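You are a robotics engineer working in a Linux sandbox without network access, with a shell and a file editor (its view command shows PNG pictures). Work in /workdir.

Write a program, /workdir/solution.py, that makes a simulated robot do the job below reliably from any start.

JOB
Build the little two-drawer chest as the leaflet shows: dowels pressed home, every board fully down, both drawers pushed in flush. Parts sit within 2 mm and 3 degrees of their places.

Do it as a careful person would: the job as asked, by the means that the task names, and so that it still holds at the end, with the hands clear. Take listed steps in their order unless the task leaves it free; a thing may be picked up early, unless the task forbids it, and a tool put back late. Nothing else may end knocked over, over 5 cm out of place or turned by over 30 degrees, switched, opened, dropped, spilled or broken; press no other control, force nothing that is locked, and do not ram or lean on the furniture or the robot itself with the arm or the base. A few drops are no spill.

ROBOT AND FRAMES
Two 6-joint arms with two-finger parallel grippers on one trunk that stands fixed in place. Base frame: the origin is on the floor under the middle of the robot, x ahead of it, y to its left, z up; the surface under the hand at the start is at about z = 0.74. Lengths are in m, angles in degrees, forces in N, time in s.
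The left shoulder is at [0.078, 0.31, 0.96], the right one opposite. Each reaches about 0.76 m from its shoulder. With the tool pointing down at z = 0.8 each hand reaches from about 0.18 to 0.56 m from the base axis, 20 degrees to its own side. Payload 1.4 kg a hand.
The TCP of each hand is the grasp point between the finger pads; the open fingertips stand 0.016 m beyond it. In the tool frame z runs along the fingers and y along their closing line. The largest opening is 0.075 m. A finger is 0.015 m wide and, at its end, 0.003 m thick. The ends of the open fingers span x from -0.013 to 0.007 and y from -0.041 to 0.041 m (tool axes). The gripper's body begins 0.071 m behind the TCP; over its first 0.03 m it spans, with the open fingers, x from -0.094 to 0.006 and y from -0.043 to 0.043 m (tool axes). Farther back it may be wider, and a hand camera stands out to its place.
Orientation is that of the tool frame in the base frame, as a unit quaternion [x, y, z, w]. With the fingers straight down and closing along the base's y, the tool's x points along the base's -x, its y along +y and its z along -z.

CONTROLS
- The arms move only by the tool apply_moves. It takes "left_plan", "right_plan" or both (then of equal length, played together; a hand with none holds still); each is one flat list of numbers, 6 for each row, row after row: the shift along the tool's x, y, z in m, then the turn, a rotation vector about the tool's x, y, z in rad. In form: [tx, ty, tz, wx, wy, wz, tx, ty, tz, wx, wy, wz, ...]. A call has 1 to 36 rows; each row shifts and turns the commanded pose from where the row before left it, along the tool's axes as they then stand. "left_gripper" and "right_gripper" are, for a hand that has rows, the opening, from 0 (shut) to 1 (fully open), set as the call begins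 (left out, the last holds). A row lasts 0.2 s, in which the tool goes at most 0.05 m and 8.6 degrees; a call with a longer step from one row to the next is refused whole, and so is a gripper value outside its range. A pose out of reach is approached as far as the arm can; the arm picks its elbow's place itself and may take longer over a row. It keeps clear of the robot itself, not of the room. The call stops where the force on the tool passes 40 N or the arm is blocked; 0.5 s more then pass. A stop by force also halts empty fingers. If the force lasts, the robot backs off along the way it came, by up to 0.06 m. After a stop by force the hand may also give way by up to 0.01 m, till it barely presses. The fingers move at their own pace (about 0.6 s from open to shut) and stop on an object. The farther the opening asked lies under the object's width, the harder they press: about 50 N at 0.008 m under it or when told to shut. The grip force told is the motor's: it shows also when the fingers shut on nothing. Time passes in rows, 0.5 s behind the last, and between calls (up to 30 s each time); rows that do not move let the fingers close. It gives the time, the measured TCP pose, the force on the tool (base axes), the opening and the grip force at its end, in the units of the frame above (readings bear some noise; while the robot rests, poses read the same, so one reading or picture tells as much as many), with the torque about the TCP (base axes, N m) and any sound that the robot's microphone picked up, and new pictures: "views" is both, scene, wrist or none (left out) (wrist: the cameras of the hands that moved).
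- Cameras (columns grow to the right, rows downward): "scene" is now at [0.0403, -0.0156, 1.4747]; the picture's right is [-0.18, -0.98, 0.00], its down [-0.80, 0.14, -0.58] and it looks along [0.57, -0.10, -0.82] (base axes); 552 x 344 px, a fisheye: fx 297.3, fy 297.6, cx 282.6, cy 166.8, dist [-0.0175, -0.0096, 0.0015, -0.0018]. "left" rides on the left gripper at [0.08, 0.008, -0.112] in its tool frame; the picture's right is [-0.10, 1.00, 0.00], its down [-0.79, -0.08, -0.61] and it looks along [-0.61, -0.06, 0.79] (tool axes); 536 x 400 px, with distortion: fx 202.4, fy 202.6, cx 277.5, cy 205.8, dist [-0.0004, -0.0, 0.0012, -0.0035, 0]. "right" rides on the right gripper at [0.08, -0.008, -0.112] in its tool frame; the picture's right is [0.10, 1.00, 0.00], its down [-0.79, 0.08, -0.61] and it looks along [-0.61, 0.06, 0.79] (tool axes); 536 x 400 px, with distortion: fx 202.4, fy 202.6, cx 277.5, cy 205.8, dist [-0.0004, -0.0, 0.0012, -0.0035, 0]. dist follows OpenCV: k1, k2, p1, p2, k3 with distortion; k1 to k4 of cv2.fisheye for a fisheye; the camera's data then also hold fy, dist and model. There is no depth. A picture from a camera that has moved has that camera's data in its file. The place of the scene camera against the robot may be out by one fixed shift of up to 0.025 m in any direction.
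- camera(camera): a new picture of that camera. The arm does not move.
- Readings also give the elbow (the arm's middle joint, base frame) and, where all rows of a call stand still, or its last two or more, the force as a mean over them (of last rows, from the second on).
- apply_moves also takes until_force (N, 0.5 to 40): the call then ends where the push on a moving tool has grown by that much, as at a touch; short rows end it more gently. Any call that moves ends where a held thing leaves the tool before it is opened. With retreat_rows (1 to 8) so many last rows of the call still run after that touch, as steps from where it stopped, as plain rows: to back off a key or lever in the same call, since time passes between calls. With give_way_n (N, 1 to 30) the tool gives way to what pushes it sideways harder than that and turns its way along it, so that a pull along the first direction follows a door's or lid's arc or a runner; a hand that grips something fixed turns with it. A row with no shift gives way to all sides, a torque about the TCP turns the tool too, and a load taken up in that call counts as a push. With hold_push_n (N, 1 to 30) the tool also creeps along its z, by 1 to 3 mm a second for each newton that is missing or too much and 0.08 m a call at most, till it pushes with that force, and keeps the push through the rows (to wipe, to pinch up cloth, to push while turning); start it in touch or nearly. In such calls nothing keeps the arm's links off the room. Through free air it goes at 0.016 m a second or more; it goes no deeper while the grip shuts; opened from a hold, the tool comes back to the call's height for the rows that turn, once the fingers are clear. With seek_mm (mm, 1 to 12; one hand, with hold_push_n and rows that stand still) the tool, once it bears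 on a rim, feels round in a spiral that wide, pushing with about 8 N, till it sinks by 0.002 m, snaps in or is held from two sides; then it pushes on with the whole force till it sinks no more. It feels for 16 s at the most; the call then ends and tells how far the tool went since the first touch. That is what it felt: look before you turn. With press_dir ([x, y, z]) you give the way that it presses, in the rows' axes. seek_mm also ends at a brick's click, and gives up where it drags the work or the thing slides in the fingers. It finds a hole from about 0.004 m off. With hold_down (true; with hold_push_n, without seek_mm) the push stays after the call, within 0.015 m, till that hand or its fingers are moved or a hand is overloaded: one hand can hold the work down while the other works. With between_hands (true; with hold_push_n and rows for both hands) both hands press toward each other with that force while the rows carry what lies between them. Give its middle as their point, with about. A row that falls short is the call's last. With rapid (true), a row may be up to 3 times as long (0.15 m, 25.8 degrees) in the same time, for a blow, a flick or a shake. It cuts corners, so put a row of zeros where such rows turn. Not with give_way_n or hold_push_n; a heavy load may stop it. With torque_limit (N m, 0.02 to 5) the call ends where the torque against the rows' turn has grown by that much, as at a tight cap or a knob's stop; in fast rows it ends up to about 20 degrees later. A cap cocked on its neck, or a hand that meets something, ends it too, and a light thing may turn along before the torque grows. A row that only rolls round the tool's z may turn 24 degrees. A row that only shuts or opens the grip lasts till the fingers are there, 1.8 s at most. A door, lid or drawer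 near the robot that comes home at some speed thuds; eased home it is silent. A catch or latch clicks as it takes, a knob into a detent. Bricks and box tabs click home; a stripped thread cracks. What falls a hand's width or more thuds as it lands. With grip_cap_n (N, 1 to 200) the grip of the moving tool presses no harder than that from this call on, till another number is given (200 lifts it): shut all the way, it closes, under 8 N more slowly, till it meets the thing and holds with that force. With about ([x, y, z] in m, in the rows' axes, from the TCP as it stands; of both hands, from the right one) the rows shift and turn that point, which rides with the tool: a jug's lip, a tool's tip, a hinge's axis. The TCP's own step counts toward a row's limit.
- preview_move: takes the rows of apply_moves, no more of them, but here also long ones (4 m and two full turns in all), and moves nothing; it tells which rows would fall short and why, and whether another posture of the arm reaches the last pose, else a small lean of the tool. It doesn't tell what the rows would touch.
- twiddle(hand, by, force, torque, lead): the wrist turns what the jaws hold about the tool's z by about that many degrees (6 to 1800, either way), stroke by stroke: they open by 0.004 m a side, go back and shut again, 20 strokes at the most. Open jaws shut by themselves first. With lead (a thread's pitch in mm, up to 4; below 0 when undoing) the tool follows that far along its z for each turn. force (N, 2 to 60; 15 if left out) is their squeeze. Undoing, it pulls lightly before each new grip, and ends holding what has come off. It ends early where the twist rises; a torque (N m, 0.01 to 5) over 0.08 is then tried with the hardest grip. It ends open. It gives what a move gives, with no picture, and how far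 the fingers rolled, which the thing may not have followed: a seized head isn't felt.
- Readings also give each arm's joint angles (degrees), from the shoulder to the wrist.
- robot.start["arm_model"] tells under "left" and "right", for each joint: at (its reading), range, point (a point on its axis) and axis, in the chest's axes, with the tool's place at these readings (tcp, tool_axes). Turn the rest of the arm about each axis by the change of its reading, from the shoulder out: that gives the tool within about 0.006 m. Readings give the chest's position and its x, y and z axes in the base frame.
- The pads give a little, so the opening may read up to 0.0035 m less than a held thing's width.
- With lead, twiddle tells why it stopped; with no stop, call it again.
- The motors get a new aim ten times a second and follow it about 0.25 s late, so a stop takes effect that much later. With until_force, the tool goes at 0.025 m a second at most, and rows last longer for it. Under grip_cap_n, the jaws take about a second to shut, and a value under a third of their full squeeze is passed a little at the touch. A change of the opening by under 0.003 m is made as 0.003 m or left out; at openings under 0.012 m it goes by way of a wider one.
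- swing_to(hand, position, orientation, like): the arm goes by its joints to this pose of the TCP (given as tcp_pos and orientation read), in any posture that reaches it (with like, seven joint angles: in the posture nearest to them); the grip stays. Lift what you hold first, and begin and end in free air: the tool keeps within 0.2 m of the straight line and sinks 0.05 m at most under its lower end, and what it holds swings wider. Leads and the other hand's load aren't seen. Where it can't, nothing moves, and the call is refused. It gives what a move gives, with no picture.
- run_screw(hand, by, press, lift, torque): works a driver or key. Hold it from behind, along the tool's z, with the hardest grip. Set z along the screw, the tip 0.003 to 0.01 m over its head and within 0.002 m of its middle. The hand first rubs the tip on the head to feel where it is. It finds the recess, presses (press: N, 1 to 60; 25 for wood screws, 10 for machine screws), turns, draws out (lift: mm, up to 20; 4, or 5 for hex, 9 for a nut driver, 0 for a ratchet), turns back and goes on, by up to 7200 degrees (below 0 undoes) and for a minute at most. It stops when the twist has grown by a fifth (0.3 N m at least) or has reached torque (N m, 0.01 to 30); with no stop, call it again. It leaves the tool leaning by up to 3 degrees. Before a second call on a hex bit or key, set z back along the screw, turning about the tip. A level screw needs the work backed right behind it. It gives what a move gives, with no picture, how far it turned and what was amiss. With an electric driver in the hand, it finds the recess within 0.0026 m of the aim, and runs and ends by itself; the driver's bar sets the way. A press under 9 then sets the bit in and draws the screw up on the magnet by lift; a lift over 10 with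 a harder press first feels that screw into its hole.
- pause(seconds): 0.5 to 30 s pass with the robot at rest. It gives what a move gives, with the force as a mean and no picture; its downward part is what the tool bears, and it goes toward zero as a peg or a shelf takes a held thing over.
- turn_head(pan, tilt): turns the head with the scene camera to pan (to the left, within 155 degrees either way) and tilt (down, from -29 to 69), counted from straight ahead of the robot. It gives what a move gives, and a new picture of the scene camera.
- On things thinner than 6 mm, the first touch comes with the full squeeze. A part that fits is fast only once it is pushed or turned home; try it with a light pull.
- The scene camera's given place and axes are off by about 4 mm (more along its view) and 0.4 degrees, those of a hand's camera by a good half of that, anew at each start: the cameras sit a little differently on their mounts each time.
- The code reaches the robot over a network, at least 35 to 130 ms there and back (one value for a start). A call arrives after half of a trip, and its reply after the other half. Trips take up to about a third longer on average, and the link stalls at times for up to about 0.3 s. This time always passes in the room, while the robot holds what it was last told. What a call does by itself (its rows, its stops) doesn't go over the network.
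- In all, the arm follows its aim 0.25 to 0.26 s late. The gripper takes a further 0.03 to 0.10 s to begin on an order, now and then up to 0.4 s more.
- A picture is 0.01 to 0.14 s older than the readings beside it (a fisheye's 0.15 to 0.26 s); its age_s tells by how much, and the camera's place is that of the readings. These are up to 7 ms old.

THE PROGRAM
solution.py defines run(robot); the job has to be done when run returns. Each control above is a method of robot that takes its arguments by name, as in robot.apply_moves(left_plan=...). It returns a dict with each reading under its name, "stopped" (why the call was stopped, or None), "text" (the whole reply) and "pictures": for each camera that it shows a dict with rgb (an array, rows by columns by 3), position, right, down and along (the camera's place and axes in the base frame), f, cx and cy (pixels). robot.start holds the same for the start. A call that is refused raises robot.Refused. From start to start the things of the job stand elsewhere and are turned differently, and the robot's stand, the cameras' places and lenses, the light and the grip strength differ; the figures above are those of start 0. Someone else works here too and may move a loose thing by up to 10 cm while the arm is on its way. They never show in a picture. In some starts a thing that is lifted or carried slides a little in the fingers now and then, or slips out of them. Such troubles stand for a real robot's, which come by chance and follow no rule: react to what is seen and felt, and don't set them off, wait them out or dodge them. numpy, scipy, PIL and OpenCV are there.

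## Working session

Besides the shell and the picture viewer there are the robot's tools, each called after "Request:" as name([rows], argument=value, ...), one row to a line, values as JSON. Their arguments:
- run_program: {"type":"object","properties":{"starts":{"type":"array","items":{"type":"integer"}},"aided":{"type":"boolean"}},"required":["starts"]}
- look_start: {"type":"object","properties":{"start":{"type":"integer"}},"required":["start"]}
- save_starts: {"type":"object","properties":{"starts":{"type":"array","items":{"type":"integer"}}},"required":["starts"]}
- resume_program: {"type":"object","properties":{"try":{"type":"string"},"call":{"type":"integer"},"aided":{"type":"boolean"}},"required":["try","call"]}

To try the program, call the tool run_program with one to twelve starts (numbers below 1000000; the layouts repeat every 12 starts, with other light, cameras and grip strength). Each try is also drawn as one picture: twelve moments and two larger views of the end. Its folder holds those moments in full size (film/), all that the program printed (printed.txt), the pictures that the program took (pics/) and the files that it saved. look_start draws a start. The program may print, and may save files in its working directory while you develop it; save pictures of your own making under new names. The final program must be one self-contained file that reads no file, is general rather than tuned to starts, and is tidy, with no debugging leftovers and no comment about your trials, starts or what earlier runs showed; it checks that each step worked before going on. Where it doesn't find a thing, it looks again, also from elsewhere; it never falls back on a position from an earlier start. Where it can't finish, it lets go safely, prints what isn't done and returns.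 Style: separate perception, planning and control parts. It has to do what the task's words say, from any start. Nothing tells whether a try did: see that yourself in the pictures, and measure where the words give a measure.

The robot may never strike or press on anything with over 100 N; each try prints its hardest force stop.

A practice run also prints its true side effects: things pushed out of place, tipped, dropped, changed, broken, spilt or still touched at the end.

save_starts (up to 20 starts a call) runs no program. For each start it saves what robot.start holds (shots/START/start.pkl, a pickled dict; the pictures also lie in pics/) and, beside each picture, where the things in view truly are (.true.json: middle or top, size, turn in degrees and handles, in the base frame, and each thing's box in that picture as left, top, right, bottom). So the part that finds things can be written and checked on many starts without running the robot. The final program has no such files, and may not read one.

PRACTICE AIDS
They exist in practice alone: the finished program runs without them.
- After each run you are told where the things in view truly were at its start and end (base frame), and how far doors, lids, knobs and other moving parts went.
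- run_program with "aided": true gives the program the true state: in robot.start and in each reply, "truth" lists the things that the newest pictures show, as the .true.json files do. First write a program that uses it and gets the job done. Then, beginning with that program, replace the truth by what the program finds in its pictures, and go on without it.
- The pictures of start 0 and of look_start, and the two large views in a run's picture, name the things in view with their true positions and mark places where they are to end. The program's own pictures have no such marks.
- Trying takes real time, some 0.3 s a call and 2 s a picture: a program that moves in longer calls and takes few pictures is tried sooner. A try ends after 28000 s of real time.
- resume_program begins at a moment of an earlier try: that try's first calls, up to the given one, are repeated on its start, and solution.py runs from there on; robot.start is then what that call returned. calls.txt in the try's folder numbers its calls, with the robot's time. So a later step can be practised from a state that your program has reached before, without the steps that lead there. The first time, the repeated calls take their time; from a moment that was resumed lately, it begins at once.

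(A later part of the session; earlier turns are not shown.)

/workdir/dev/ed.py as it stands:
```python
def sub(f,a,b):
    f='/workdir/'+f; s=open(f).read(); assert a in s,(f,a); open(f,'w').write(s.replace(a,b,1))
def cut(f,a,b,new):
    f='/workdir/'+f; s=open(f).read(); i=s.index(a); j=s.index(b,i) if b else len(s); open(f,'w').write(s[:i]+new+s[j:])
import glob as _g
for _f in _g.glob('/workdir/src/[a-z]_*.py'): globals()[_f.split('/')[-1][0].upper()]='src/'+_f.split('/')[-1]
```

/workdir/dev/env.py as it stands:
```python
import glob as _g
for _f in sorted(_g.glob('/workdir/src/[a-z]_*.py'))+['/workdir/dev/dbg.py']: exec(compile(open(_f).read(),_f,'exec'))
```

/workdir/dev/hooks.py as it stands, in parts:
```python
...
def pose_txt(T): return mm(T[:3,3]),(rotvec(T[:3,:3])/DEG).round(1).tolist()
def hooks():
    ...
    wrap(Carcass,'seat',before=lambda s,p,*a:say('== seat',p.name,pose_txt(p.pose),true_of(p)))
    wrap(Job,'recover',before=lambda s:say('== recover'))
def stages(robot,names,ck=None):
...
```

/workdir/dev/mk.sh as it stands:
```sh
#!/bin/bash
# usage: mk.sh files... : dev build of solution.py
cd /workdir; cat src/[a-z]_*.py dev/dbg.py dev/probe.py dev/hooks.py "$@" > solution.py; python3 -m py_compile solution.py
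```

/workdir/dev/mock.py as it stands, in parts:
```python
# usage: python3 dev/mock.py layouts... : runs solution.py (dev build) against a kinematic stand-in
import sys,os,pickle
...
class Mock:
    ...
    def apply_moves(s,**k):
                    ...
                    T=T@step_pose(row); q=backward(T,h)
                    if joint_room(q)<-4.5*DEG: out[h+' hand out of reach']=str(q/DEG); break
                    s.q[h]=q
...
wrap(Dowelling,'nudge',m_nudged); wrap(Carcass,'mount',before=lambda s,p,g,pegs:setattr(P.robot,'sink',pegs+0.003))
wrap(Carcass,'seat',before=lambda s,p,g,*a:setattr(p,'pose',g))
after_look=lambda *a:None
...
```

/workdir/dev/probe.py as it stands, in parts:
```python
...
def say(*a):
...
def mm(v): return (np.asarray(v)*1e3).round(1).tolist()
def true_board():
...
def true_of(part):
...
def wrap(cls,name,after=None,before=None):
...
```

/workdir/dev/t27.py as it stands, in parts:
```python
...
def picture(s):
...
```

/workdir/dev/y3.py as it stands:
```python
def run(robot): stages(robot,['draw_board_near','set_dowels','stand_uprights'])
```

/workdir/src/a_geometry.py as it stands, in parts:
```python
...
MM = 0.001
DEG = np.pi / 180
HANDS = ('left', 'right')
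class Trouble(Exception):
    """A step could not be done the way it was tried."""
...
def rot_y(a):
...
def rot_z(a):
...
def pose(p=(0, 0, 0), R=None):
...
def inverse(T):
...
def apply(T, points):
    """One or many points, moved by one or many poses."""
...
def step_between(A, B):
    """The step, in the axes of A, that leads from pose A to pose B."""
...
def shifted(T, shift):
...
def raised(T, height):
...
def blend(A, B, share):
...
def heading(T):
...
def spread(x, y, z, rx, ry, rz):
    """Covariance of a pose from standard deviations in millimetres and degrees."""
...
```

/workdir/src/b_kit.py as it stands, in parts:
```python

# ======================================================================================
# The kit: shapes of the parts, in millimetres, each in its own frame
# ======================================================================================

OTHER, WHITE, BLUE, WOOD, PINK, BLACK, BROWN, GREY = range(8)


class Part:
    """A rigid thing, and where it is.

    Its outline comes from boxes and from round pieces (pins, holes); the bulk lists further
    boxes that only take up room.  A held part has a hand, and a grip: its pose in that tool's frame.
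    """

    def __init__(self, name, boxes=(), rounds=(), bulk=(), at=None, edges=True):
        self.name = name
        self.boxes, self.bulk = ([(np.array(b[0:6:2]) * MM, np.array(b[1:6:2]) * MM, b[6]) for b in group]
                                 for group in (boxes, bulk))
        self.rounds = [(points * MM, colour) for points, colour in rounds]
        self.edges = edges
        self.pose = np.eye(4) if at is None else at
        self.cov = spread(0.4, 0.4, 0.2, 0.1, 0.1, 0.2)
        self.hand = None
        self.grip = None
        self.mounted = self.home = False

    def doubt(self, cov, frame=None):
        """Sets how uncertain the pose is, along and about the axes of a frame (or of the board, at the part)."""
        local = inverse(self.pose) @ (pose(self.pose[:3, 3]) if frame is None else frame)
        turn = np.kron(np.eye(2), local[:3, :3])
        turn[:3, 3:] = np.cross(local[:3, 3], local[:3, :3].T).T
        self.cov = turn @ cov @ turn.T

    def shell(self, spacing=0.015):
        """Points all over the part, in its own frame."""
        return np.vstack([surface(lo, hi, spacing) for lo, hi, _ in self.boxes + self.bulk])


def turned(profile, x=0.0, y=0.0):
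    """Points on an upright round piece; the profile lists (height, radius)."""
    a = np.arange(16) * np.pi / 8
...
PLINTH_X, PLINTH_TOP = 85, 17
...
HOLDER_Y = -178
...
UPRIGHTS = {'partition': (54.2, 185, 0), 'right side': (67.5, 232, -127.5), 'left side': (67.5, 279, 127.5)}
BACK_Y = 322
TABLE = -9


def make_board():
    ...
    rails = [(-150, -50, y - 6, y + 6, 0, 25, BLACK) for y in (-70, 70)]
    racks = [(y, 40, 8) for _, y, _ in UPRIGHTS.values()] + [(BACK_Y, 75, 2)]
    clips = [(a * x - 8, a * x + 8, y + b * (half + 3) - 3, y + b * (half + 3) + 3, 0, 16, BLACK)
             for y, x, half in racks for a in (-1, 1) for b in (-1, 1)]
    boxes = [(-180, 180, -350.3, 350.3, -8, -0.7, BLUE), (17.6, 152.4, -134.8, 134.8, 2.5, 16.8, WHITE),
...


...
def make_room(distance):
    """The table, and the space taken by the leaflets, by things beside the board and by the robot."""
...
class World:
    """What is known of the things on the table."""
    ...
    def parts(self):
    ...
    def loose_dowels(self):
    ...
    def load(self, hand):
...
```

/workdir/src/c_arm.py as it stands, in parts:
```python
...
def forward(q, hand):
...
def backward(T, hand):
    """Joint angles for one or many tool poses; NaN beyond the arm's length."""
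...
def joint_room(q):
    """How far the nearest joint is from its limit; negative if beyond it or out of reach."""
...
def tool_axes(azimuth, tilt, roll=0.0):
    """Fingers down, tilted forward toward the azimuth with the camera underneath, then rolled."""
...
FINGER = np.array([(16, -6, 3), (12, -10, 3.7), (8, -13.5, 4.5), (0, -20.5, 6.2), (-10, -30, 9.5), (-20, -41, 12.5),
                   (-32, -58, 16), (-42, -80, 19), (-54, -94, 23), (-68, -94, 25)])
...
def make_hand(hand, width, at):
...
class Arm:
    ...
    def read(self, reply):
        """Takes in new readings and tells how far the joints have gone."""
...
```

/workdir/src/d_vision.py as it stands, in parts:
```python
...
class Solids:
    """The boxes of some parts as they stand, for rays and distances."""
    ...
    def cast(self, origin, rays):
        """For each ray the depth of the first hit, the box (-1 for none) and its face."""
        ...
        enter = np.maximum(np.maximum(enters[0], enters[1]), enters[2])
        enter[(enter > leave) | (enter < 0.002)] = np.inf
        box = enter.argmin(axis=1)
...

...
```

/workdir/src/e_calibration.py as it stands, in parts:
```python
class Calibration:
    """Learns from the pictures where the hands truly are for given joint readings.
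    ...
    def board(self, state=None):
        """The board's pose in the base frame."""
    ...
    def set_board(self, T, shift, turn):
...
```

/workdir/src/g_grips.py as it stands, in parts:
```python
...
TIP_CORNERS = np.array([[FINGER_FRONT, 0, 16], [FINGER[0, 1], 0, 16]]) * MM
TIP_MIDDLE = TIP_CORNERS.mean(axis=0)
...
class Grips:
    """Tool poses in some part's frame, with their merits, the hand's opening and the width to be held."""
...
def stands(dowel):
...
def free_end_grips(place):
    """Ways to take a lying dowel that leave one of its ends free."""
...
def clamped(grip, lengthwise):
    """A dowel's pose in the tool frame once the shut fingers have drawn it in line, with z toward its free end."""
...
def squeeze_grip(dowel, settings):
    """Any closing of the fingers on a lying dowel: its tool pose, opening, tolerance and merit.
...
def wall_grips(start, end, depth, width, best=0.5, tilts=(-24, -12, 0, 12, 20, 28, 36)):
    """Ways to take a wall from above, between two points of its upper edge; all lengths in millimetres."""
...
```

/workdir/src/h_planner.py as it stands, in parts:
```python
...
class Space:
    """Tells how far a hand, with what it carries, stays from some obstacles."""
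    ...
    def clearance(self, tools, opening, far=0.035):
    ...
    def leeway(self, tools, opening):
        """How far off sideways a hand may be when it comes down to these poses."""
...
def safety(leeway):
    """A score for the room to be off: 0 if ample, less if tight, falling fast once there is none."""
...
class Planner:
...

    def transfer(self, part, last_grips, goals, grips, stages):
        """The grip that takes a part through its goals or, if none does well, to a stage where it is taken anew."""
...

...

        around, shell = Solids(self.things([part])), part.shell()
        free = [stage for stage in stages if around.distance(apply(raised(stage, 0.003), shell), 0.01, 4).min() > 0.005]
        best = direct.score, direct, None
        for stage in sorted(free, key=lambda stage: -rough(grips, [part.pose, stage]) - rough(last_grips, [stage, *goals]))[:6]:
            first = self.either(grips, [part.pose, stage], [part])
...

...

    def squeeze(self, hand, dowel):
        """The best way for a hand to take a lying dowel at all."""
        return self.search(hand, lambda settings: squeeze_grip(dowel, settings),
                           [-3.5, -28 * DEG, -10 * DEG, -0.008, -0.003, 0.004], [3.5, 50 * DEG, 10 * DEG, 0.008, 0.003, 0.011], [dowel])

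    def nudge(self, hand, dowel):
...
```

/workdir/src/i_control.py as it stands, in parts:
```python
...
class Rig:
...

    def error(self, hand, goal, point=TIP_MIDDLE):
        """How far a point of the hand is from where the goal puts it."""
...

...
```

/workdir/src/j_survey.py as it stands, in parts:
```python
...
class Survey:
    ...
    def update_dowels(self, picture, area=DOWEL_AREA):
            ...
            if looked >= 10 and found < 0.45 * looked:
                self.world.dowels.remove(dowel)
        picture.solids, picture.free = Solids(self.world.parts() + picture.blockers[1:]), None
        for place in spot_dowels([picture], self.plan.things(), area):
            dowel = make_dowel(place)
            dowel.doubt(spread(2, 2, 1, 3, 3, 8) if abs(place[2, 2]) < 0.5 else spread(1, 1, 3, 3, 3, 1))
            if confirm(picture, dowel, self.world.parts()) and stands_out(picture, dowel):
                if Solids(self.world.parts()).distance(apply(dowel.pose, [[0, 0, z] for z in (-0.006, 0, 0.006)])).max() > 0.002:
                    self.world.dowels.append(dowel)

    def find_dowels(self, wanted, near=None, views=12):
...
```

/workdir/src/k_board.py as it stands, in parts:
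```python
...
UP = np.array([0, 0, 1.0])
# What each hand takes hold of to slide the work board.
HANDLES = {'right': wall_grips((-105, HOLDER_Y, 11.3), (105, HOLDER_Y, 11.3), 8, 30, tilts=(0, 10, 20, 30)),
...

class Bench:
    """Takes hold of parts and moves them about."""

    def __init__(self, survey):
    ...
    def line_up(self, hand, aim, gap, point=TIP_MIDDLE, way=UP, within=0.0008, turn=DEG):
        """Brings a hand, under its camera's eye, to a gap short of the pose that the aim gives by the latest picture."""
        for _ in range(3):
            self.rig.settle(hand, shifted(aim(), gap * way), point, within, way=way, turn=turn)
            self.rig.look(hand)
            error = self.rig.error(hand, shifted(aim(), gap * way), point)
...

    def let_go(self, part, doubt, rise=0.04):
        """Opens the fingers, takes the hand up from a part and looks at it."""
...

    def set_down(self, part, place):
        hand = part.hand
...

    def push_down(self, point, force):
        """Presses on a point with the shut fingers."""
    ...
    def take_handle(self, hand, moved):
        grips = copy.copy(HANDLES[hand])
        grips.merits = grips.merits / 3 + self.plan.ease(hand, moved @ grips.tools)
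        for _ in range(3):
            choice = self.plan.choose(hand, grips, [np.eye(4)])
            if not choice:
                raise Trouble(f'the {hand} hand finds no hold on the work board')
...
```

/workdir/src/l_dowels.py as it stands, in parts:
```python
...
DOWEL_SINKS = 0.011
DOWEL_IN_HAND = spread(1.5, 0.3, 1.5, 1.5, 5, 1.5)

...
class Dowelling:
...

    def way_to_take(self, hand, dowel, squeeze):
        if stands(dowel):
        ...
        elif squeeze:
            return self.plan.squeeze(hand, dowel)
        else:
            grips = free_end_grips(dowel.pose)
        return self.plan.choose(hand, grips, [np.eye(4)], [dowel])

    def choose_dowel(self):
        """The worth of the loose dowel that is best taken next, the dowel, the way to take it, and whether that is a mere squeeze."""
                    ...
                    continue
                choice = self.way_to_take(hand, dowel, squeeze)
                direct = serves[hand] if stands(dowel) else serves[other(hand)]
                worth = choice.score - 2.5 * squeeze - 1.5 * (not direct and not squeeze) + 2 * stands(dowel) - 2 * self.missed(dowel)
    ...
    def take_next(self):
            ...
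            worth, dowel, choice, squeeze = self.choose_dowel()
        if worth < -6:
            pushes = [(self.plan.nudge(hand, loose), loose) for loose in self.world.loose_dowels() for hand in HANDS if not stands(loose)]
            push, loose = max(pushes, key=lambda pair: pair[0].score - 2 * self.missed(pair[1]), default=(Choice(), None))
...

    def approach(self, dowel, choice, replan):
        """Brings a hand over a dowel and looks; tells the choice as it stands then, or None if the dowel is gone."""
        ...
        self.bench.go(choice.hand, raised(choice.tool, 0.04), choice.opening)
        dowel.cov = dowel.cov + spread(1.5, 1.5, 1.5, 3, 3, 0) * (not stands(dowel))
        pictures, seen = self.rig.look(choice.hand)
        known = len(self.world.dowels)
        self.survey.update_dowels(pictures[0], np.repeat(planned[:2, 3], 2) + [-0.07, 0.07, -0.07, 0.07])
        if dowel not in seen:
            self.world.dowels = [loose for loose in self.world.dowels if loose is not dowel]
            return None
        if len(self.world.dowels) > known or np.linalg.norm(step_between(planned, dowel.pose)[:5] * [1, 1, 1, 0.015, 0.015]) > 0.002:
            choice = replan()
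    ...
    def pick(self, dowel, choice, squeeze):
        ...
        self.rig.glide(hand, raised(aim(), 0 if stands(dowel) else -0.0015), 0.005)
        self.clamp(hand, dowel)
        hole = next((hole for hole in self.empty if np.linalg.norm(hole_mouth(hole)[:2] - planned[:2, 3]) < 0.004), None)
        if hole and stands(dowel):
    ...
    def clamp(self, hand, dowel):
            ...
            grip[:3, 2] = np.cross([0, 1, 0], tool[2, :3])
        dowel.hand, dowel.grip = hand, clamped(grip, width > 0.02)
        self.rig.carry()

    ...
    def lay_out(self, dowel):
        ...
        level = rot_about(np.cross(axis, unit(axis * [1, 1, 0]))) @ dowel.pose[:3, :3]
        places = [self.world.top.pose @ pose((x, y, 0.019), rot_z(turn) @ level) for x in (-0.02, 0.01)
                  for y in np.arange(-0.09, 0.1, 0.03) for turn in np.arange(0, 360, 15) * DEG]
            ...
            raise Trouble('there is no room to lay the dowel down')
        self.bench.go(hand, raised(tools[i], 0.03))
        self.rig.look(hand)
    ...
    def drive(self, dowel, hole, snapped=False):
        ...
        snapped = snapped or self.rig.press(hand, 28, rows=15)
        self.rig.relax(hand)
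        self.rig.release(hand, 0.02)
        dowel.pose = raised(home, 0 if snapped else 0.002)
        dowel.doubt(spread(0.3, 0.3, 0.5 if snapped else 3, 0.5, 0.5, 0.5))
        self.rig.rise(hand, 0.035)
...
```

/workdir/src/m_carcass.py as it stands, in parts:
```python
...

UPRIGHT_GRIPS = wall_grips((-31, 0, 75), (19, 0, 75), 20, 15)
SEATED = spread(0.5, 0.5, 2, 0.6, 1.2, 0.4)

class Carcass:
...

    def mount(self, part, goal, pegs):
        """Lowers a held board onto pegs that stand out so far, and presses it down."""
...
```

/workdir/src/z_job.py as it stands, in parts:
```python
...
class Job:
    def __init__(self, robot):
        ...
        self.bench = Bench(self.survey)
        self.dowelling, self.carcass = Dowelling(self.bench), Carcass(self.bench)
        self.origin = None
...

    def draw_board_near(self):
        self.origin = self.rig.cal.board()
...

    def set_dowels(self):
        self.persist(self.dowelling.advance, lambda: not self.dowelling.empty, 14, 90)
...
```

View /tmp/a.png

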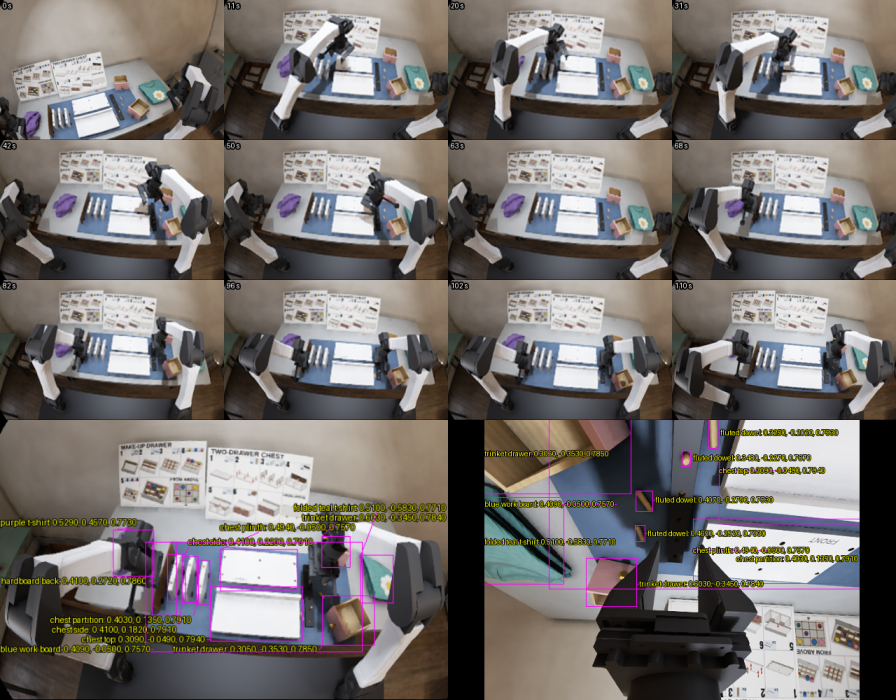

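```bash
cd /workdir; cat > dev/t34.py <<'E'
exec(open('dev/env.py').read())
LAY=pickle.load(open('/tmp/lay.pkl','rb'))
for st in range(12):
    B,T,A,seats=LAY[st]; cal=Calibration(seats); w=World(); w.room=make_room(B[0,3]); cal.set_board(B,0,0); pl=Planner(w,cal,None)
    out=[]
    for x in (-75,75):
        g=wall_grips((x,BACK_Y,16),(x+1,BACK_Y,16),7,16,tilts=(-12,0,6,12,16,20,24,30)); n=len(g.tools)//2
        e=pl.ease('left',g.tools[:n]); lee=Space(pl.things()).leeway(g.tools[:n],g.opening)
        out.append(np.round(e,1).tolist())
        if st==0: print('leeway',(lee*1e3).round(1))
    print(st,B[:2,3].round(3),*out)
E
python3 dev/t34.py
```

```text
leeway [-7.7  0.2  0.2  0.2  0.2  3.1  3.9  3.9]
leeway [ 5.4  1.   0.2 -2.9 -2.9 -2.9 -2.9 -2.9]
0 [0.535 0.015] [-0.2, 0.0, 0.0, 0.0, 0.0, 0.0, 0.0, 0.0] [-inf, -inf, -inf, -inf, -0.4, 0.0, 0.0, 0.0]
1 [0.5 0.1] [0.0, 0.0, 0.0, 0.0, 0.0, 0.0, 0.0, 0.0] [-inf, -inf, -inf, 0.0, 0.0, 0.0, 0.0, 0.0]
2 [0.5 0.2] [-0.8, 0.0, 0.0, 0.0, 0.0, 0.0, 0.0, 0.0] [-inf, -inf, -inf, -inf, -inf, 0.0, 0.0, 0.0]
3 [0.515 0.041] [0.0, 0.0, 0.0, 0.0, 0.0, 0.0, 0.0, 0.0] [-inf, -inf, -inf, -0.6, 0.0, 0.0, 0.0, 0.0]
4 [0.499 0.197] [-0.4, 0.0, 0.0, 0.0, 0.0, 0.0, 0.0, 0.0] [-inf, -inf, -inf, -inf, -inf, 0.0, 0.0, 0.0]
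5 [0.512 0.156] [-0.8, 0.0, 0.0, 0.0, 0.0, 0.0, 0.0, 0.0] [-inf, -inf, -inf, -inf, -inf, 0.0, 0.0, 0.0]
6 [ 0.503 -0.045] [0.0, 0.0, 0.0, 0.0, 0.0, 0.0, 0.0, 0.0] [-inf, -inf, -inf, 0.0, 0.0, 0.0, 0.0, 0.0]
7 [0.486 0.167] [0.0, 0.0, 0.0, 0.0, 0.0, 0.0, 0.0, 0.0] [-inf, -inf, -inf, -0.1, 0.0, 0.0, 0.0, 0.0]
8 [ 0.515 -0.011] [0.0, 0.0, 0.0, 0.0, 0.0, 0.0, 0.0, 0.0] [-inf, -inf, -inf, -inf, 0.0, 0.0, 0.0, 0.0]
9 [0.5 0.1] [0.0, 0.0, 0.0, 0.0, 0.0, 0.0, 0.0, 0.0] [-inf, -inf, -inf, 0.0, 0.0, 0.0, 0.0, 0.0]
10 [ 0.5  -0.05] [0.0, 0.0, 0.0, 0.0, 0.0, 0.0, 0.0, 0.0] [-inf, -inf, -inf, 0.0, 0.0, 0.0, 0.0, 0.0]
11 [ 0.55 -0.05] [-1.3, 0.0, 0.0, 0.0, 0.0, 0.0, 0.0, 0.0] [-inf, -inf, -inf, -inf, -inf, 0.0, 0.0, 0.0]
```

```bash
cd /workdir; cat > dev/cr.py <<'E'
import sys,cv2,numpy as np
# usage: cr.py run cols scale name[:x,y,w,h]... : montage of overlays
run,cols,sc=sys.argv[1],int(sys.argv[2]),float(sys.argv[3]); ims=[]
import glob
for a in sys.argv[4:]:
    n,*c=a.split(':'); f=glob.glob(f'/workdir/runs/{run}/ov/{int(n.rstrip("lr")):04d}_{n[-1] if n[-1] in "lr" else "?"}.jpg')[0]; im=cv2.imread(f)
    if c: x,y,w,h=map(int,c[0].split(',')); im=im[y:y+h,x:x+w]
    im=cv2.resize(im,None,fx=sc,fy=sc,interpolation=cv2.INTER_AREA); cv2.putText(im,n,(5,im.shape[0]-6),0,0.5,(0,255,255),1); ims.append(im)
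H=max(i.shape[0] for i in ims);W=max(i.shape[1] for i in ims)
ims=[cv2.copyMakeBorder(i,0,H-i.shape[0],0,W-i.shape[1],0) for i in ims]
while len(ims)%cols: ims.append(np.zeros_like(ims[0]))
cv2.imwrite('/tmp/a.png',np.vstack([np.hstack(ims[r:r+cols]) for r in range(0,len(ims),cols)]))
E
ls runs/024_start53/ov | awk -F_ '$1>=300 && $1<=330' | tr '\n' ' '; python3 dev/cr.py 024_start53 2 0.6 62 311 60 265
```

```text
0305_l.jpg 0307_l.jpg 0309_l.jpg 0311_l.jpg 0315_r.jpg 0318_l.jpg 0321_l.jpg 0326_l.jpg 0328_l.jpg 
```

View /tmp/a.png

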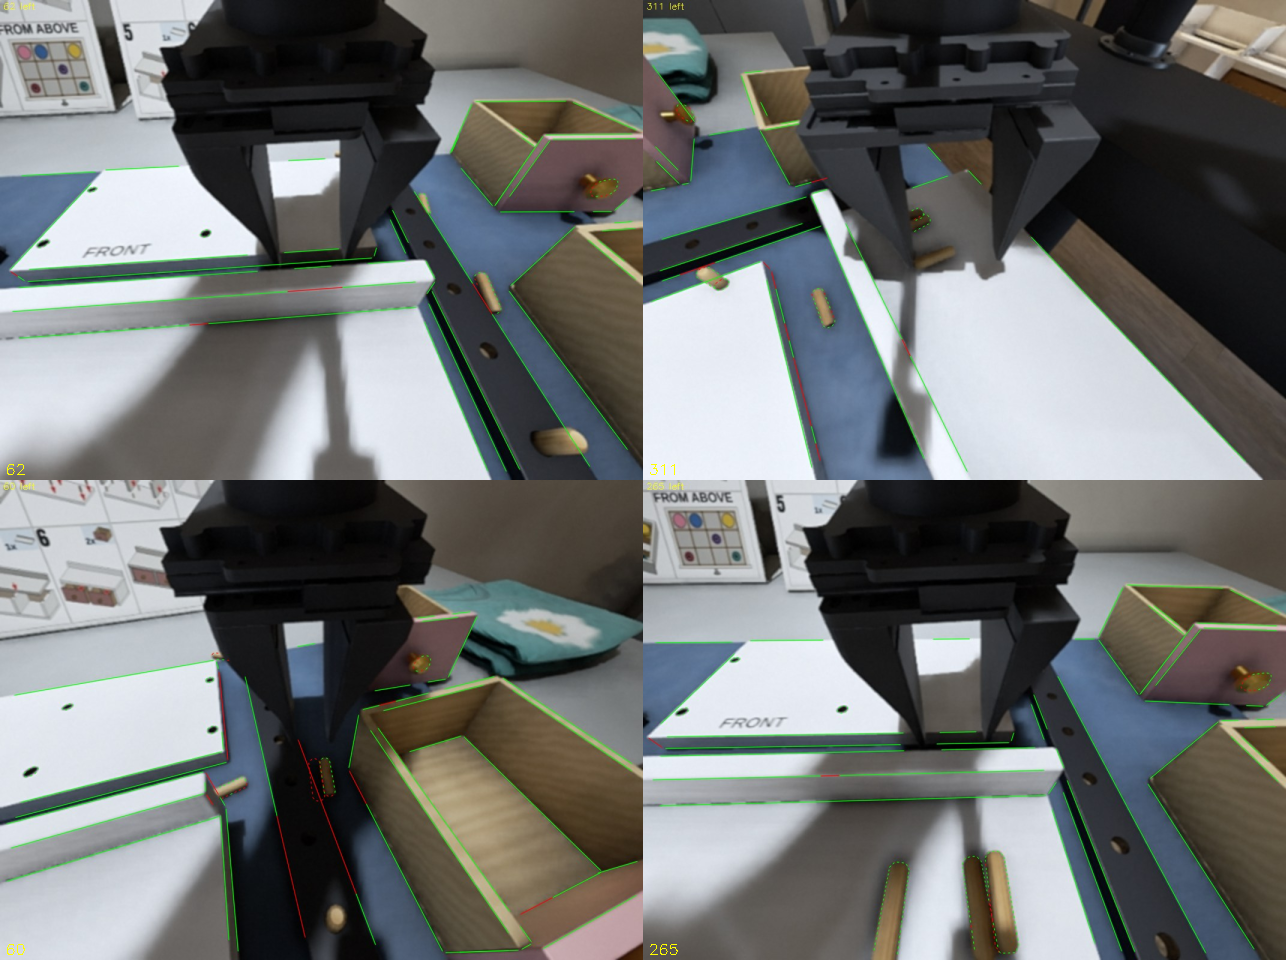

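```bash
cd /workdir; cat > /tmp/e.py <<'E'
exec(open('/workdir/dev/ed.py').read())
sub(D,"(enter < 0.002)","(enter < 0.02)")
sub(B,"BACK_Y = 322\n","BACK_Y = 322\nRACKS = [(y, 40, 8) for _, y, _ in UPRIGHTS.values()] + [(BACK_Y, 75, 2)]\n")
sub(B,"    racks = [(y, 40, 8) for _, y, _ in UPRIGHTS.values()] + [(BACK_Y, 75, 2)]\n","")
sub(B,"for y, x, half in racks for","for y, x, half in RACKS for")
sub(J,"""                if Solids(self.world.parts()).distance(apply(dowel.pose, [[0, 0, z] for z in (-0.006, 0, 0.006)])).max() > 0.002:
                    self.world.dowels.append(dowel)
""","""                axis, eye = apply(dowel.pose, [[0, 0, z] for z in (-0.008, 0, 0.008)]), picture.pose[:3, 3]
                twice = self.world.dowels and np.isfinite(Solids(self.world.dowels).cast(eye, axis - eye)[0]).any()
                if not twice and Solids(self.world.parts()).distance(axis).max() > 0.002:
                    self.world.dowels.append(dowel)
""")
# grips
open('/workdir/'+G,'a').write('''

def front_touches(point):
    """Ways to lay the broad end of the shut fingers across a point of the chest's front."""
    turns = [(tool_axes(0, tilt * DEG, roll * DEG), tilt) for tilt in (22, 28, 34, 40, 46) for roll in (-90, 90)]
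    edges = [TIP_MIDDLE + [0, np.sign(R[0, 1]) * FINGER[0, 2] * MM, 0] for R, _ in turns]
    return Grips(0.0, [(pose(point - R @ edge, R), -abs(tilt - 30) / 20) for (R, tilt), edge in zip(turns, edges)])


UPRIGHT_GRIPS = wall_grips((-31, 0, 75), (19, 0, 75), 20, 15)
BACK_GRIPS = wall_grips((-100, 0, 73), (100, 0, 73), 18, 3)
TOP_GRIPS = wall_grips((61.5, -60, 40), (61.5, 60, 40), 20, 12)
FRONT_GRIPS = wall_grips((4, -25, 73), (4, 25, 73), 18, 8)
DRAWER_GRIPS = (FRONT_GRIPS + wall_grips((116.2, -25, 63), (116.2, 25, 63), 18, 5)
                + wall_grips((35, -52.6, 63), (85, -52.6, 63), 18, 5) + wall_grips((35, 52.6, 63), (85, 52.6, 63), 18, 5))
# What each hand can take hold of to slide the work board: the dowel holder, and the pairs of clips.
HANDLES = {'right': [wall_grips((-105, HOLDER_Y, 11.3), (105, HOLDER_Y, 11.3), 8, 30, tilts=(0, 10, 20, 30))],
           'left': [wall_grips((side * x, y, 16), (side * x + 1, y, 16), 7, 2 * half + 12, tilts=(0, 6, 12, 16, 20, 24))
                    for y, x, half in RACKS for side in (-1, 1)]}
''')
sub(M,"UPRIGHT_GRIPS = wall_grips((-31, 0, 75), (19, 0, 75), 20, 15)\n","")
cut(K,"# What each hand takes","IN_HAND =","")
# planner
sub(H,"""        around, shell = Solids(self.things([part])), part.shell()
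        free = [stage for stage in stages if around.distance(apply(raised(stage, 0.003), shell), 0.01, 4).min() > 0.005]
        best = direct.score, direct, None
        for stage in sorted(free, key""","""        best = direct.score, direct, None
        for stage in sorted(self.vacant(part, stages), key""")
sub(H,"    def transfer(self",'''    def vacant(self, part, places, beside=()):
        """Those of some places where a part would stand free."""
        around, shell = Solids(self.things([part]) + list(beside)), part.shell()
        return (place for place in places if around.distance(apply(raised(place, 0.003), shell), 0.01, 4).min() > 0.005)

    def handle(self, hand, moved):
        """The best hold on the work board for a hand that is to go along with it."""
        room, choices = Space([self.world.room]), []
        for grips in map(copy.copy, HANDLES[hand]):
            ends = moved @ grips.tools
            grips.merits = grips.merits / 3 + self.ease(hand, ends) + safety(room.clearance(raised(ends, 0.03), grips.opening) - 0.02)
            choices.append(self.choose(hand, grips, [np.eye(4)]))
        return best_of(choices)

    def transfer(self''')
sub(H,'''    def squeeze(self, hand, dowel):
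        """The best way for a hand to take a lying dowel at all."""
        return self.search(hand, lambda settings: squeeze_grip(dowel, settings),
                           [-3.5, -28 * DEG, -10 * DEG, -0.008, -0.003, 0.004], [3.5, 50 * DEG, 10 * DEG, 0.008, 0.003, 0.011], [dowel])
''','''    def squeeze(self, hand, dowel, ignore=()):
        """The best way for a hand to take a lying dowel at all."""
        return self.search(hand, lambda settings: squeeze_grip(dowel, settings), [-3.5, -28 * DEG, -10 * DEG, -0.008, -0.003, 0.004],
                           [3.5, 50 * DEG, 10 * DEG, 0.008, 0.003, 0.011], [dowel, *ignore])
''')
sub(K,"""        grips = copy.copy(HANDLES[hand])
        grips.merits = grips.merits / 3 + self.plan.ease(hand, moved @ grips.tools)
        for _ in range(3):
            choice = self.plan.choose(hand, grips, [np.eye(4)])
""","""        for _ in range(3):
            choice = self.plan.handle(hand, moved)
""")
sub(K,"    def push_down(self",'''    def move_aside(self, part, hand):
        """Moves a drawer or the loose top the least way that makes room for a hand; tells if it could."""
        if part is self.world.top:
            grips, places = TOP_GRIPS, [pose((x, y, 0.025)) for x in (-0.12, -0.1, -0.08) for y in np.arange(-0.04, 0.041, 0.01)]
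        else:
            grips, places = DRAWER_GRIPS, drawer_places(0.012, heading(part.pose) + np.array([0, -20, 20, -45, 45]) * DEG)
        places.sort(key=lambda place: np.linalg.norm(step_between(part.pose, place) * [1, 1, 0, 0, 0, 0.06]))
        room = [shifted_part(hand, shift) for shift in ((0.006, 0.006, 0), (-0.006, -0.006, 0), (0.006, -0.006, 0), (-0.006, 0.006, 0))]
        for place in itertools.islice(self.plan.vacant(part, places, room), 8):
            choice = self.plan.either(grips, [part.pose, place], [part])
            if choice.score > -5:
                self.take(part, choice)
                self.set_down(part, place)
                return True
        return False

    def push_down(self''')
sub(K,"""        room = [shifted_part(hand, shift) for shift in ((0.006, 0.006, 0), (-0.006, -0.006, 0), (0.006, -0.006, 0), (-0.006, 0.006, 0))]
""","""        room = [make_hand(grasp.hand, grasp.opening, shifted(grasp.tool, (x, y, 0))) for x in (-0.006, 0.006) for y in (-0.006, 0.006)]
""")
sub(K,'''move_aside(self, part, hand):
        """Moves a drawer or the loose top the least way that makes room for a hand;''','''move_aside(self, part, grasp):
        """Moves a drawer or the loose top the least way that makes room for a grasp;''')
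sub(K,"\n\nclass Bench:",'''

def drawer_places(spacing, turns):
    """Poses at which a drawer rests safely on the board."""
    return [pose((x, y, 0), rot_z(turn)) @ pose((-0.055, 0, 0)) for turn in turns
            for x in np.arange(-0.15, 0.151, spacing) for y in np.arange(-0.324, 0.325, spacing)]


class Bench:''')
# dowels
sub(L,"way_to_take(self, hand, dowel, squeeze):","way_to_take(self, hand, dowel, squeeze, ignore=()):")
sub(L,"self.plan.squeeze(hand, dowel)","self.plan.squeeze(hand, dowel, ignore)")
sub(L,"[np.eye(4)], [dowel])\n\n    def choose_dowel(self):","[np.eye(4)], [dowel, *ignore])\n\n    def choose_dowel(self, ignore=()):")
sub(L,"choice = self.way_to_take(hand, dowel, squeeze)\n                direct","choice = self.way_to_take(hand, dowel, squeeze, ignore)\n                direct")
sub(L,"""        if worth < -6:
            pushes""","""        if worth < -6 and self.clear_way(worth):
            return None
        if worth < -6:
            pushes""")
sub(L,"    def approach(self",'''    def clear_way(self, worth):
        """Moves a drawer or the top aside if that makes a dowel much easier to take, and tells if it did."""
        for part in [*self.world.drawers, self.world.top]:
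            if Solids([part]).distance(np.array([dowel.pose[:3, 3] for dowel in self.world.loose_dowels()] + [9 * UP]), 0.1).min() < 0.07:
                better, _, choice, _ = self.choose_dowel([part])
                if better > max(worth + 2, -7) and self.bench.move_aside(part, choice):
                    return True
        return False

    def approach(self''')
sub(L,"""        dowel.cov = dowel.cov + spread(1.5, 1.5, 1.5, 3, 3, 0) * (not stands(dowel))
        pictures, seen = self.rig.look(choice.hand)
        known = len(self.world.dowels)
        self.survey.update_dowels(pictures[0], np.repeat(planned[:2, 3], 2) + [-0.07, 0.07, -0.07, 0.07])
        if dowel not in seen:
            self.world.dowels = [loose for loose in self.world.dowels if loose is not dowel]
            return None
        if len(self.world.dowels) > known or""","""        dowel.cov = dowel.cov + spread(1.5, 1.5, 1.5, 3, 3, 0) * (not stands(dowel))
        known = list(self.world.dowels)
        self.survey.update_dowels(self.rig.look(choice.hand)[0][0], np.repeat(planned[:2, 3], 2) + [-0.07, 0.07, -0.07, 0.07])
        if dowel not in self.world.dowels:
            return None
        if self.world.dowels != known or""")
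sub(L,"""        self.clamp(hand, dowel)
        hole = next""","""        self.world.dowels.remove(dowel)
        self.clamp(hand, dowel)
        self.world.dowels.append(dowel)
        hole = next""")
sub(L,"        dowel.hand, dowel.grip = hand, clamped(grip, width > 0.02)\n        self.rig.carry()","        dowel.hand, dowel.grip = hand, clamped(grip, width > 0.02)\n        dowel.pose = tool @ dowel.grip")
cut(L,"        places = [self.world.top.pose @","        self.bench.go(hand, raised(tools[i], 0.03))","""        places = [self.world.top.pose @ pose((x, y, 0.019), rot_z(turn) @ level) for x in (-0.03, -0.01, 0.01)
                  for y in np.arange(-0.09, 0.1, 0.03) for turn in np.arange(0, 360, 15) * DEG]
        tools = np.array(places) @ inverse(dowel.grip)
        tools[:, 2, 3] += np.maximum(places[0][2, 3] - 0.004 - apply(tools, TIP_CORNERS)[..., 2].min(axis=1), 0)
        opening = self.rig.arms[hand].width + 0.01
        scores = self.plan.ease(hand, tools) + safety(Space(self.plan.things()).leeway(raised(tools, 0.005), opening) - 0.003)
        picks, space = np.array([free_end_grips(place).tools for place in places]), Space(self.plan.things())
        scores = scores[:, None] + self.plan.ease(picker, picks)
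        hopeful = scores > scores.max() - 5
        # The dowel may come to rest a little off its place.
        scores[hopeful] += safety(space.leeway(picks[hopeful], 0.018) - 0.005)
        scores = np.where(hopeful, scores, -np.inf).max(axis=1)
        i = scores.argmax()
        if scores[i] < -14:
            raise Trouble('there is no room to lay the dowel down')
""")
# carcass
sub(M,"    def mount(self",'''    def fit_back(self):
        """Slides the back down the grooves of the sides."""
        back = self.world.back
        if not back.hand and not back.mounted:
            goal = max(BACK_PLACES, key=lambda goal: self.back_grip(goal).score)
            self.bench.fetch(back, BACK_GRIPS, [raised(goal, 0.085), goal])
        goal = max(BACK_PLACES, key=lambda goal: self.plan.ease(back.hand, goal @ inverse(back.grip)) if back.hand
                   else goal[:3, 0] @ back.pose[:3, 0])
        if back.hand:
            self.thread(back, goal)
        self.seat(back, goal, [(-0.07, 0, 0.0735), (0.07, 0, 0.0735)])

    def back_grip(self, goal):
        return self.plan.either(BACK_GRIPS, [self.world.back.pose, raised(goal, 0.085), goal], [self.world.back])

    def thread(self, back, goal):
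        """Sets the held back on the sides, behind their grooves, draws it forward until it drops in, and lowers it."""
        hand, landing = back.hand, shifted(goal, (0.004, 0, 0.075))
        self.bench.bring(back, raised(landing, 0.025))
        self.bench.hover(back, landing, 0.005)
        self.rig.glide(hand, raised(landing, -0.004) @ inverse(back.grip), 0.003)
        self.rig.shove(hand, (-0.018, 0, 0), 0.001)
        self.rig.relax(hand)
        self.rig.glide(hand, raised(goal, 0.062) @ inverse(back.grip), 0.003)
        if back.pose[2, 3] > goal[2, 3] + 0.067:
            self.rig.relax(hand)
            self.rig.rise(hand, 0.02)
            raise Trouble('the back has not found its grooves')
        for height in (0.045, 0.025, 0.008):
            self.rig.glide(hand, raised(goal, height) @ inverse(back.grip), 0.004)
            if back.pose[2, 3] > goal[2, 3] + height + 0.006:
                break
        self.rig.press(hand, 8, rows=20)
        self.leave(back, goal, 0.075)

    def cap(self):
        """Puts the top on the six pins."""
        top, goal = self.world.top, TOP_PLACE
        if not top.hand and not top.mounted:
            self.bench.fetch(top, TOP_GRIPS, [raised(goal, 0.012), goal])
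        if top.hand:
            self.mount(top, goal, 0.0097)
        self.seat(top, goal, [(-0.006, y, 0.015) for y in (-0.12, 0, 0.12)])

    def mount(self''')
sub(M,"""        self.rig.relax(hand)
        self.rig.release(hand, self.rig.arms[hand].width + 0.012)
        part.mounted, part.pose = True, raised(goal, np.clip(part.pose[2, 3] - goal[2, 3], 0, pegs))
""",'''        self.leave(part, goal, pegs)

    def leave(self, part, goal, guided):
        """Lets go of a board that is guided over so long a way to its goal, and looks at it."""
        hand = part.hand
        self.rig.relax(hand)
        self.rig.release(hand, self.rig.arms[hand].width + 0.012)
        part.mounted, part.pose = True, raised(goal, np.clip(part.pose[2, 3] - goal[2, 3], 0, guided))
''')
sub(M,"SEATED =","""BACK_PLACES = [pose((0.142, 0, PLINTH_TOP * MM), rot_z(turn * DEG)) for turn in (-90, 90)]
TOP_PLACE = pose(np.array([PLINTH_X, 0, PLINTH_TOP + 75]) * MM)
SEATED =""")
sub(I,"    def error(self",'''    def shove(self, hand, shift, step):
        """Shifts a hand's command, whatever the hand bears on."""
        command = forward(self.arms[hand].command, hand)
        shifts = np.linspace(0, 1, 5)[1:, None] * (self.cal.board()[:3, :3] @ shift)
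        self.follow({hand: backward(np.array([shifted(command, shift) for shift in shifts]), hand)}, step)

    def error(self''')
cut(K,"    def let_go(self","    def set_down(","")
open('/workdir/src/n_drawers.py','w').write('''

# ======================================================================================
# The job: the drawers
# ======================================================================================

CHEST_FRONT, BAY_Y, BAY_HALF = 0.0175, 0.06375, 0.0557
# A drawer's way into its bay, over the rail in front: x and z of its front's lower edge, and its dip in degrees.
DRAWER_WAY = [(-110, 28, 2), (-90, 28, 2), (-68, 28, 2), (-44, 27, 2), (-36, 18.5, 0.5), (-14, 17.5, 0)]
DRAWER_REAR = (0.119, 0, 0.03)
AHEAD = np.array([1.0, 0, 0])


def way_in(bay):
    return [pose((x * MM, bay, z * MM), rot_y(dip * DEG)) for x, z, dip in DRAWER_WAY]


def flush(bay):
    return pose((CHEST_FRONT, bay, PLINTH_TOP * MM))


class Drawers:
    """Slides the drawers into the chest and pushes them flush."""

    def __init__(self, bench):
        self.bench, self.survey, self.rig, self.world, self.plan = bench, bench.survey, bench.rig, bench.world, bench.plan
        self.empty = [-BAY_Y, BAY_Y]
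        self.bay = None

    def advance(self):
        """Does the next thing toward one more drawer in its bay."""
        drawers = [drawer for drawer in self.world.drawers if not drawer.home]
        drawer = next((drawer for drawer in drawers if drawer.hand or drawer.mounted), None)
        if drawer is None:
            self.take_next(drawers)
        elif drawer.hand:
            self.slide_in(drawer)
        else:
            self.close(drawer)

    def take_next(self, drawers):
        if not drawers:
            raise Trouble('a drawer is missing')

        def worth(pair):
            drawer, bay = pair
            direct = self.plan.either(FRONT_GRIPS, [drawer.pose, *way_in(bay)[::5]], [drawer]).score
            return max(direct, self.plan.either(DRAWER_GRIPS, [drawer.pose], [drawer]).score / 3 - 5)

        drawer, self.bay = max(itertools.product(drawers, self.empty), key=worth)
        stages = drawer_places(0.03, np.arange(-90, 91, 30) * DEG)
        self.bench.fetch(drawer, FRONT_GRIPS, way_in(self.bay)[::5], DRAWER_GRIPS, stages)

    def slide_in(self, drawer):
        hand, way = drawer.hand, way_in(self.bay)
        self.bench.bring(drawer, shifted(way[0], (-0.008, 0, 0.02)))
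        self.bench.hover(drawer, way[0], 0, DRAWER_REAR, AHEAD, 0.001, 0.6 * DEG)
        for place in way[1:]:
            self.rig.glide(hand, place @ inverse(drawer.grip), 0.004)
            if drawer.pose[0, 3] < place[0, 3] - 0.008:
                self.rig.glide(hand, way[0] @ inverse(drawer.grip), 0.004)
                raise Trouble('the drawer has caught on its way in')
        self.rig.relax(hand)
        self.rig.release(hand, self.rig.arms[hand].width + 0.008)
        drawer.mounted, drawer.pose = True, pose((drawer.pose[0, 3], self.bay, PLINTH_TOP * MM))
        drawer.doubt(spread(3, 0.7, 0.4, 0.3, 0.3, 0.7))
        self.rig.rise(hand, 0.045)
        self.rig.look(hand)

    def close(self, drawer):
        """Pushes on the drawer's edge that stands out most, until the fingers meet the board beside it."""
        edges = np.array([[0, side * BAY_HALF, 0.045] for side in (-1, 1)])
        proud = CHEST_FRONT - apply(drawer.pose, edges)[:, 0]
        if abs(proud.mean()) < 0.001:
            drawer.home = True
            self.empty.remove(self.bay)
            return
        points = apply(flush(self.bay), edges)
        places = [pose(-gap * AHEAD) for gap in (0.008, proud.max() + 0.01)]
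        choices = [self.plan.either(front_touches(point), places, [drawer]) for point in points]
        choice = choices[np.argmax([choice.score + 2000 * out for choice, out in zip(choices, proud)])]
        if not choice:
            raise Trouble('no hand can push the drawer')
        hand = choice.hand
        self.bench.go(hand, shifted(choice.tool, (-proud.max() - 0.015, 0, 0.01)), 0.0)
        self.bench.line_up(hand, lambda: choice.tool, proud.max() + 0.008, way=-AHEAD, within=0.0012)
        if proud.max() > 0.008:
            self.rig.glide(hand, shifted(choice.tool, -0.005 * AHEAD), 0.004)
            self.rig.settle(hand, shifted(choice.tool, -0.004 * AHEAD), within=0.0012, tries=2, way=AHEAD)
        self.rig.glide(hand, choice.tool, 0.002, force=3 * AHEAD)
        self.rig.relax(hand)
        self.rig.glide(hand, shifted(choice.tool, (-0.025, 0, 0.02)))
        drawer.pose = flush(self.bay)
        drawer.doubt(spread(3, 0.7, 0.4, 0.3, 0.3, 0.7))
        if drawer not in self.rig.look(hand)[1]:
            raise Trouble('the drawer does not show in its bay')
''')
sub(Z,"self.dowelling, self.carcass = Dowelling(self.bench), Carcass(self.bench)","self.dowelling, self.carcass, self.drawers = Dowelling(self.bench), Carcass(self.bench), Drawers(self.bench)")
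cut(Z,"    def draw_board_near","    def set_dowels",'''    def slide_toward(self, goal):
        """Slides the work board as far toward a pose as the hands' holds allow."""
        here = self.rig.cal.board()
        distance = np.linalg.norm((goal - here)[:3, 3])
        for length in np.arange(distance, 0.012, -0.008):
            place = blend(here, goal, length / distance)
            if all(self.rig.plan.handle(hand, inverse(here) @ place).score > -4 for hand in HANDS):
                return self.bench.slide_board(place)
        return None

    def draw_board_near(self):
        self.origin = self.rig.cal.board() if self.origin is None else self.origin
        self.slide_toward(shifted(self.origin, [-min(self.origin[0, 3] - WORK_DISTANCE, LONGEST_PULL), 0, 0]))

''')
open('/workdir/'+Z,'a').write('''
    def fit_back(self):
        if max(self.carcass.back_grip(goal).score for goal in BACK_PLACES) < -4:
            self.draw_board_near()
        self.persist(self.carcass.fit_back, lambda: self.world.back.home)

    def put_top_on(self):
        self.persist(self.carcass.cap, lambda: self.world.top.home)

    def slide_drawers_in(self):
        self.persist(self.drawers.advance, lambda: not self.drawers.empty, 8, 30)

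    def put_board_back(self):
        self.persist(lambda: self.slide_toward(self.origin), lambda: np.linalg.norm((self.rig.cal.board() - self.origin)[:2, 3]) < 0.025, 3, 4)
        self.rig.park(*HANDS)
''')
open('/workdir/dev/y3.py','w').write("def run(robot): stages(robot,['draw_board_near','set_dowels','stand_uprights','fit_back','put_top_on','slide_drawers_in','put_board_back'])\n")
sub('dev/hooks.py',"    wrap(Job,'recover'","""    wrap(Bench,'move_aside',before=lambda s,p,g:say('== move_aside',p.name,pose_txt(p.pose)))
    wrap(Bench,'slide_board',lambda s,r,g:say('== slid',mm(g[:2,3]),mm(s.cal.board()[:2,3]),true_board() is not None and pose_txt(true_board())))
    wrap(Rig,'shove',lambda s,r,h,*a:say('shove',mm(a[0]),[pose_txt(d.pose) for d in s.world.parts() if d.hand]))
    wrap(Rig,'glide',lambda s,r,h,*a,**k:[say('glide',d.name,pose_txt(d.pose),s.arms[h].force) for d in s.world.parts() if d.hand==h and d.name in ('back','drawer') and len(a)>1 and a[1]<0.005])
    wrap(Drawers,'close',before=lambda s,p:say('== close',pose_txt(p.pose),true_of(p)))
    wrap(Job,'recover'""")
sub('dev/mock.py',"wrap(Carcass,'seat',","wrap(Carcass,'thread',before=lambda s,*a:setattr(P.robot,'sink',0.008))\nwrap(Carcass,'seat',")
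sub('dev/mock.py',"                    if joint_room(q)<-4.5*DEG:","                    if joint_room(q)<-4.5*DEG or apply(T,np.array([[.1,y,-.138] for y in (-.022,.022)]))[:,0].min()<0.155 and 0.1<abs(T[1,3])<0.45:")
E
python3 /tmp/e.py; cat > dev/mk_all.sh <<'E'
#!/bin/bash
cd /workdir; dev/mk.sh dev/y3.py; (timeout 570 python3 dev/mock.py 0 1 2 3 4 5 > /tmp/m1.txt 2>&1 & timeout 570 python3 dev/mock.py 6 7 8 9 10 11 > /tmp/m2.txt 2>&1; wait); cat /tmp/m1.txt /tmp/m2.txt | grep -v '^ \|^$' | sed 's/draw_board_near/near/;s/set_dowels/dow/;s/stand_uprights/up/;s/slide_drawers_in/drw/;s/put_//g' | cut -c1-200
E
chmod +x dev/mk_all.sh; dev/mk_all.sh
```

```text
layout 0: near 29 51; FAILED dow ce
Trouble: no loose dowel can be taken
calls 656 t 1050.399999999993 cpu 33
layout 1: near 38 61; dow 617 1010; up 721 1154; fit_back 791 1270; top_on 828 1320; drw 987 1592; board_back 1017 1650; calls 1017 t 1649.799999999998 cpu 46
layout 2: near 28 49; FAILED dow ce
Trouble: no loose dowel can be taken
calls 516 t 822.3999999999963 cpu 18
layout 3: near 28 47; dow 646 1034; up 754 1184; fit_back 824 1298; top_on 860 1346; drw 989 1575; board_back 1019 1633; calls 1019 t 1633.1999999999969 cpu 30
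layout 4: near 28 48; dow 657 1119; up 766 1270; fit_back 836 1389; top_on 872 1438; drw 1048 1737; board_back 1078 1797; calls 1078 t 1796.7999999999968 cpu 40
layout 5: near 28 49; dow 549 876; up 653 1021; fit_back 723 1139; top_on 758 1186; drw 931 1459; board_back 961 1518; calls 961 t 1517.7999999999968 cpu 28
layout 6: near 28 48; dow 605 967; up 738 1162; FAILED fit_back ^^^^^^^^^^^^^^^^^^^^^^^^^^^^^^
Trouble: no hand can bring the back to its place
calls 792 t 1226.3999999999937 cpu 24
layout 7: near 28 48; dow 652 1062; up 756 1206; fit_back 826 1325; top_on 862 1373; drw 1009 1628; board_back 1039 1686; calls 1039 t 1686.1999999999975 cpu 65
layout 8: near 28 50; dow 624 985; up 757 1181; fit_back 826 1292; top_on 864 1353; drw 990 1569; board_back 1017 1622; calls 1017 t 1622.1999999999941 cpu 37
layout 9: near 28 49; dow 575 941; up 679 1086; fit_back 749 1201; top_on 784 1249; drw 945 1525; board_back 974 1582; calls 974 t 1581.5999999999963 cpu 37
layout 10: near 28 47; dow 530 838; up 662 1038; FAILED fit_back ^^^^^^^^^^^^^^^^^^^^^^^^^^^^^^
Trouble: no hand can bring the back to its place
calls 716 t 1108.3999999999912 cpu 20
layout 11: near 29 52; FAILED dow  line 2615, in g
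Trouble: the right hand does not reach the hole
calls 511 t 814.3999999999958 cpu 19
```

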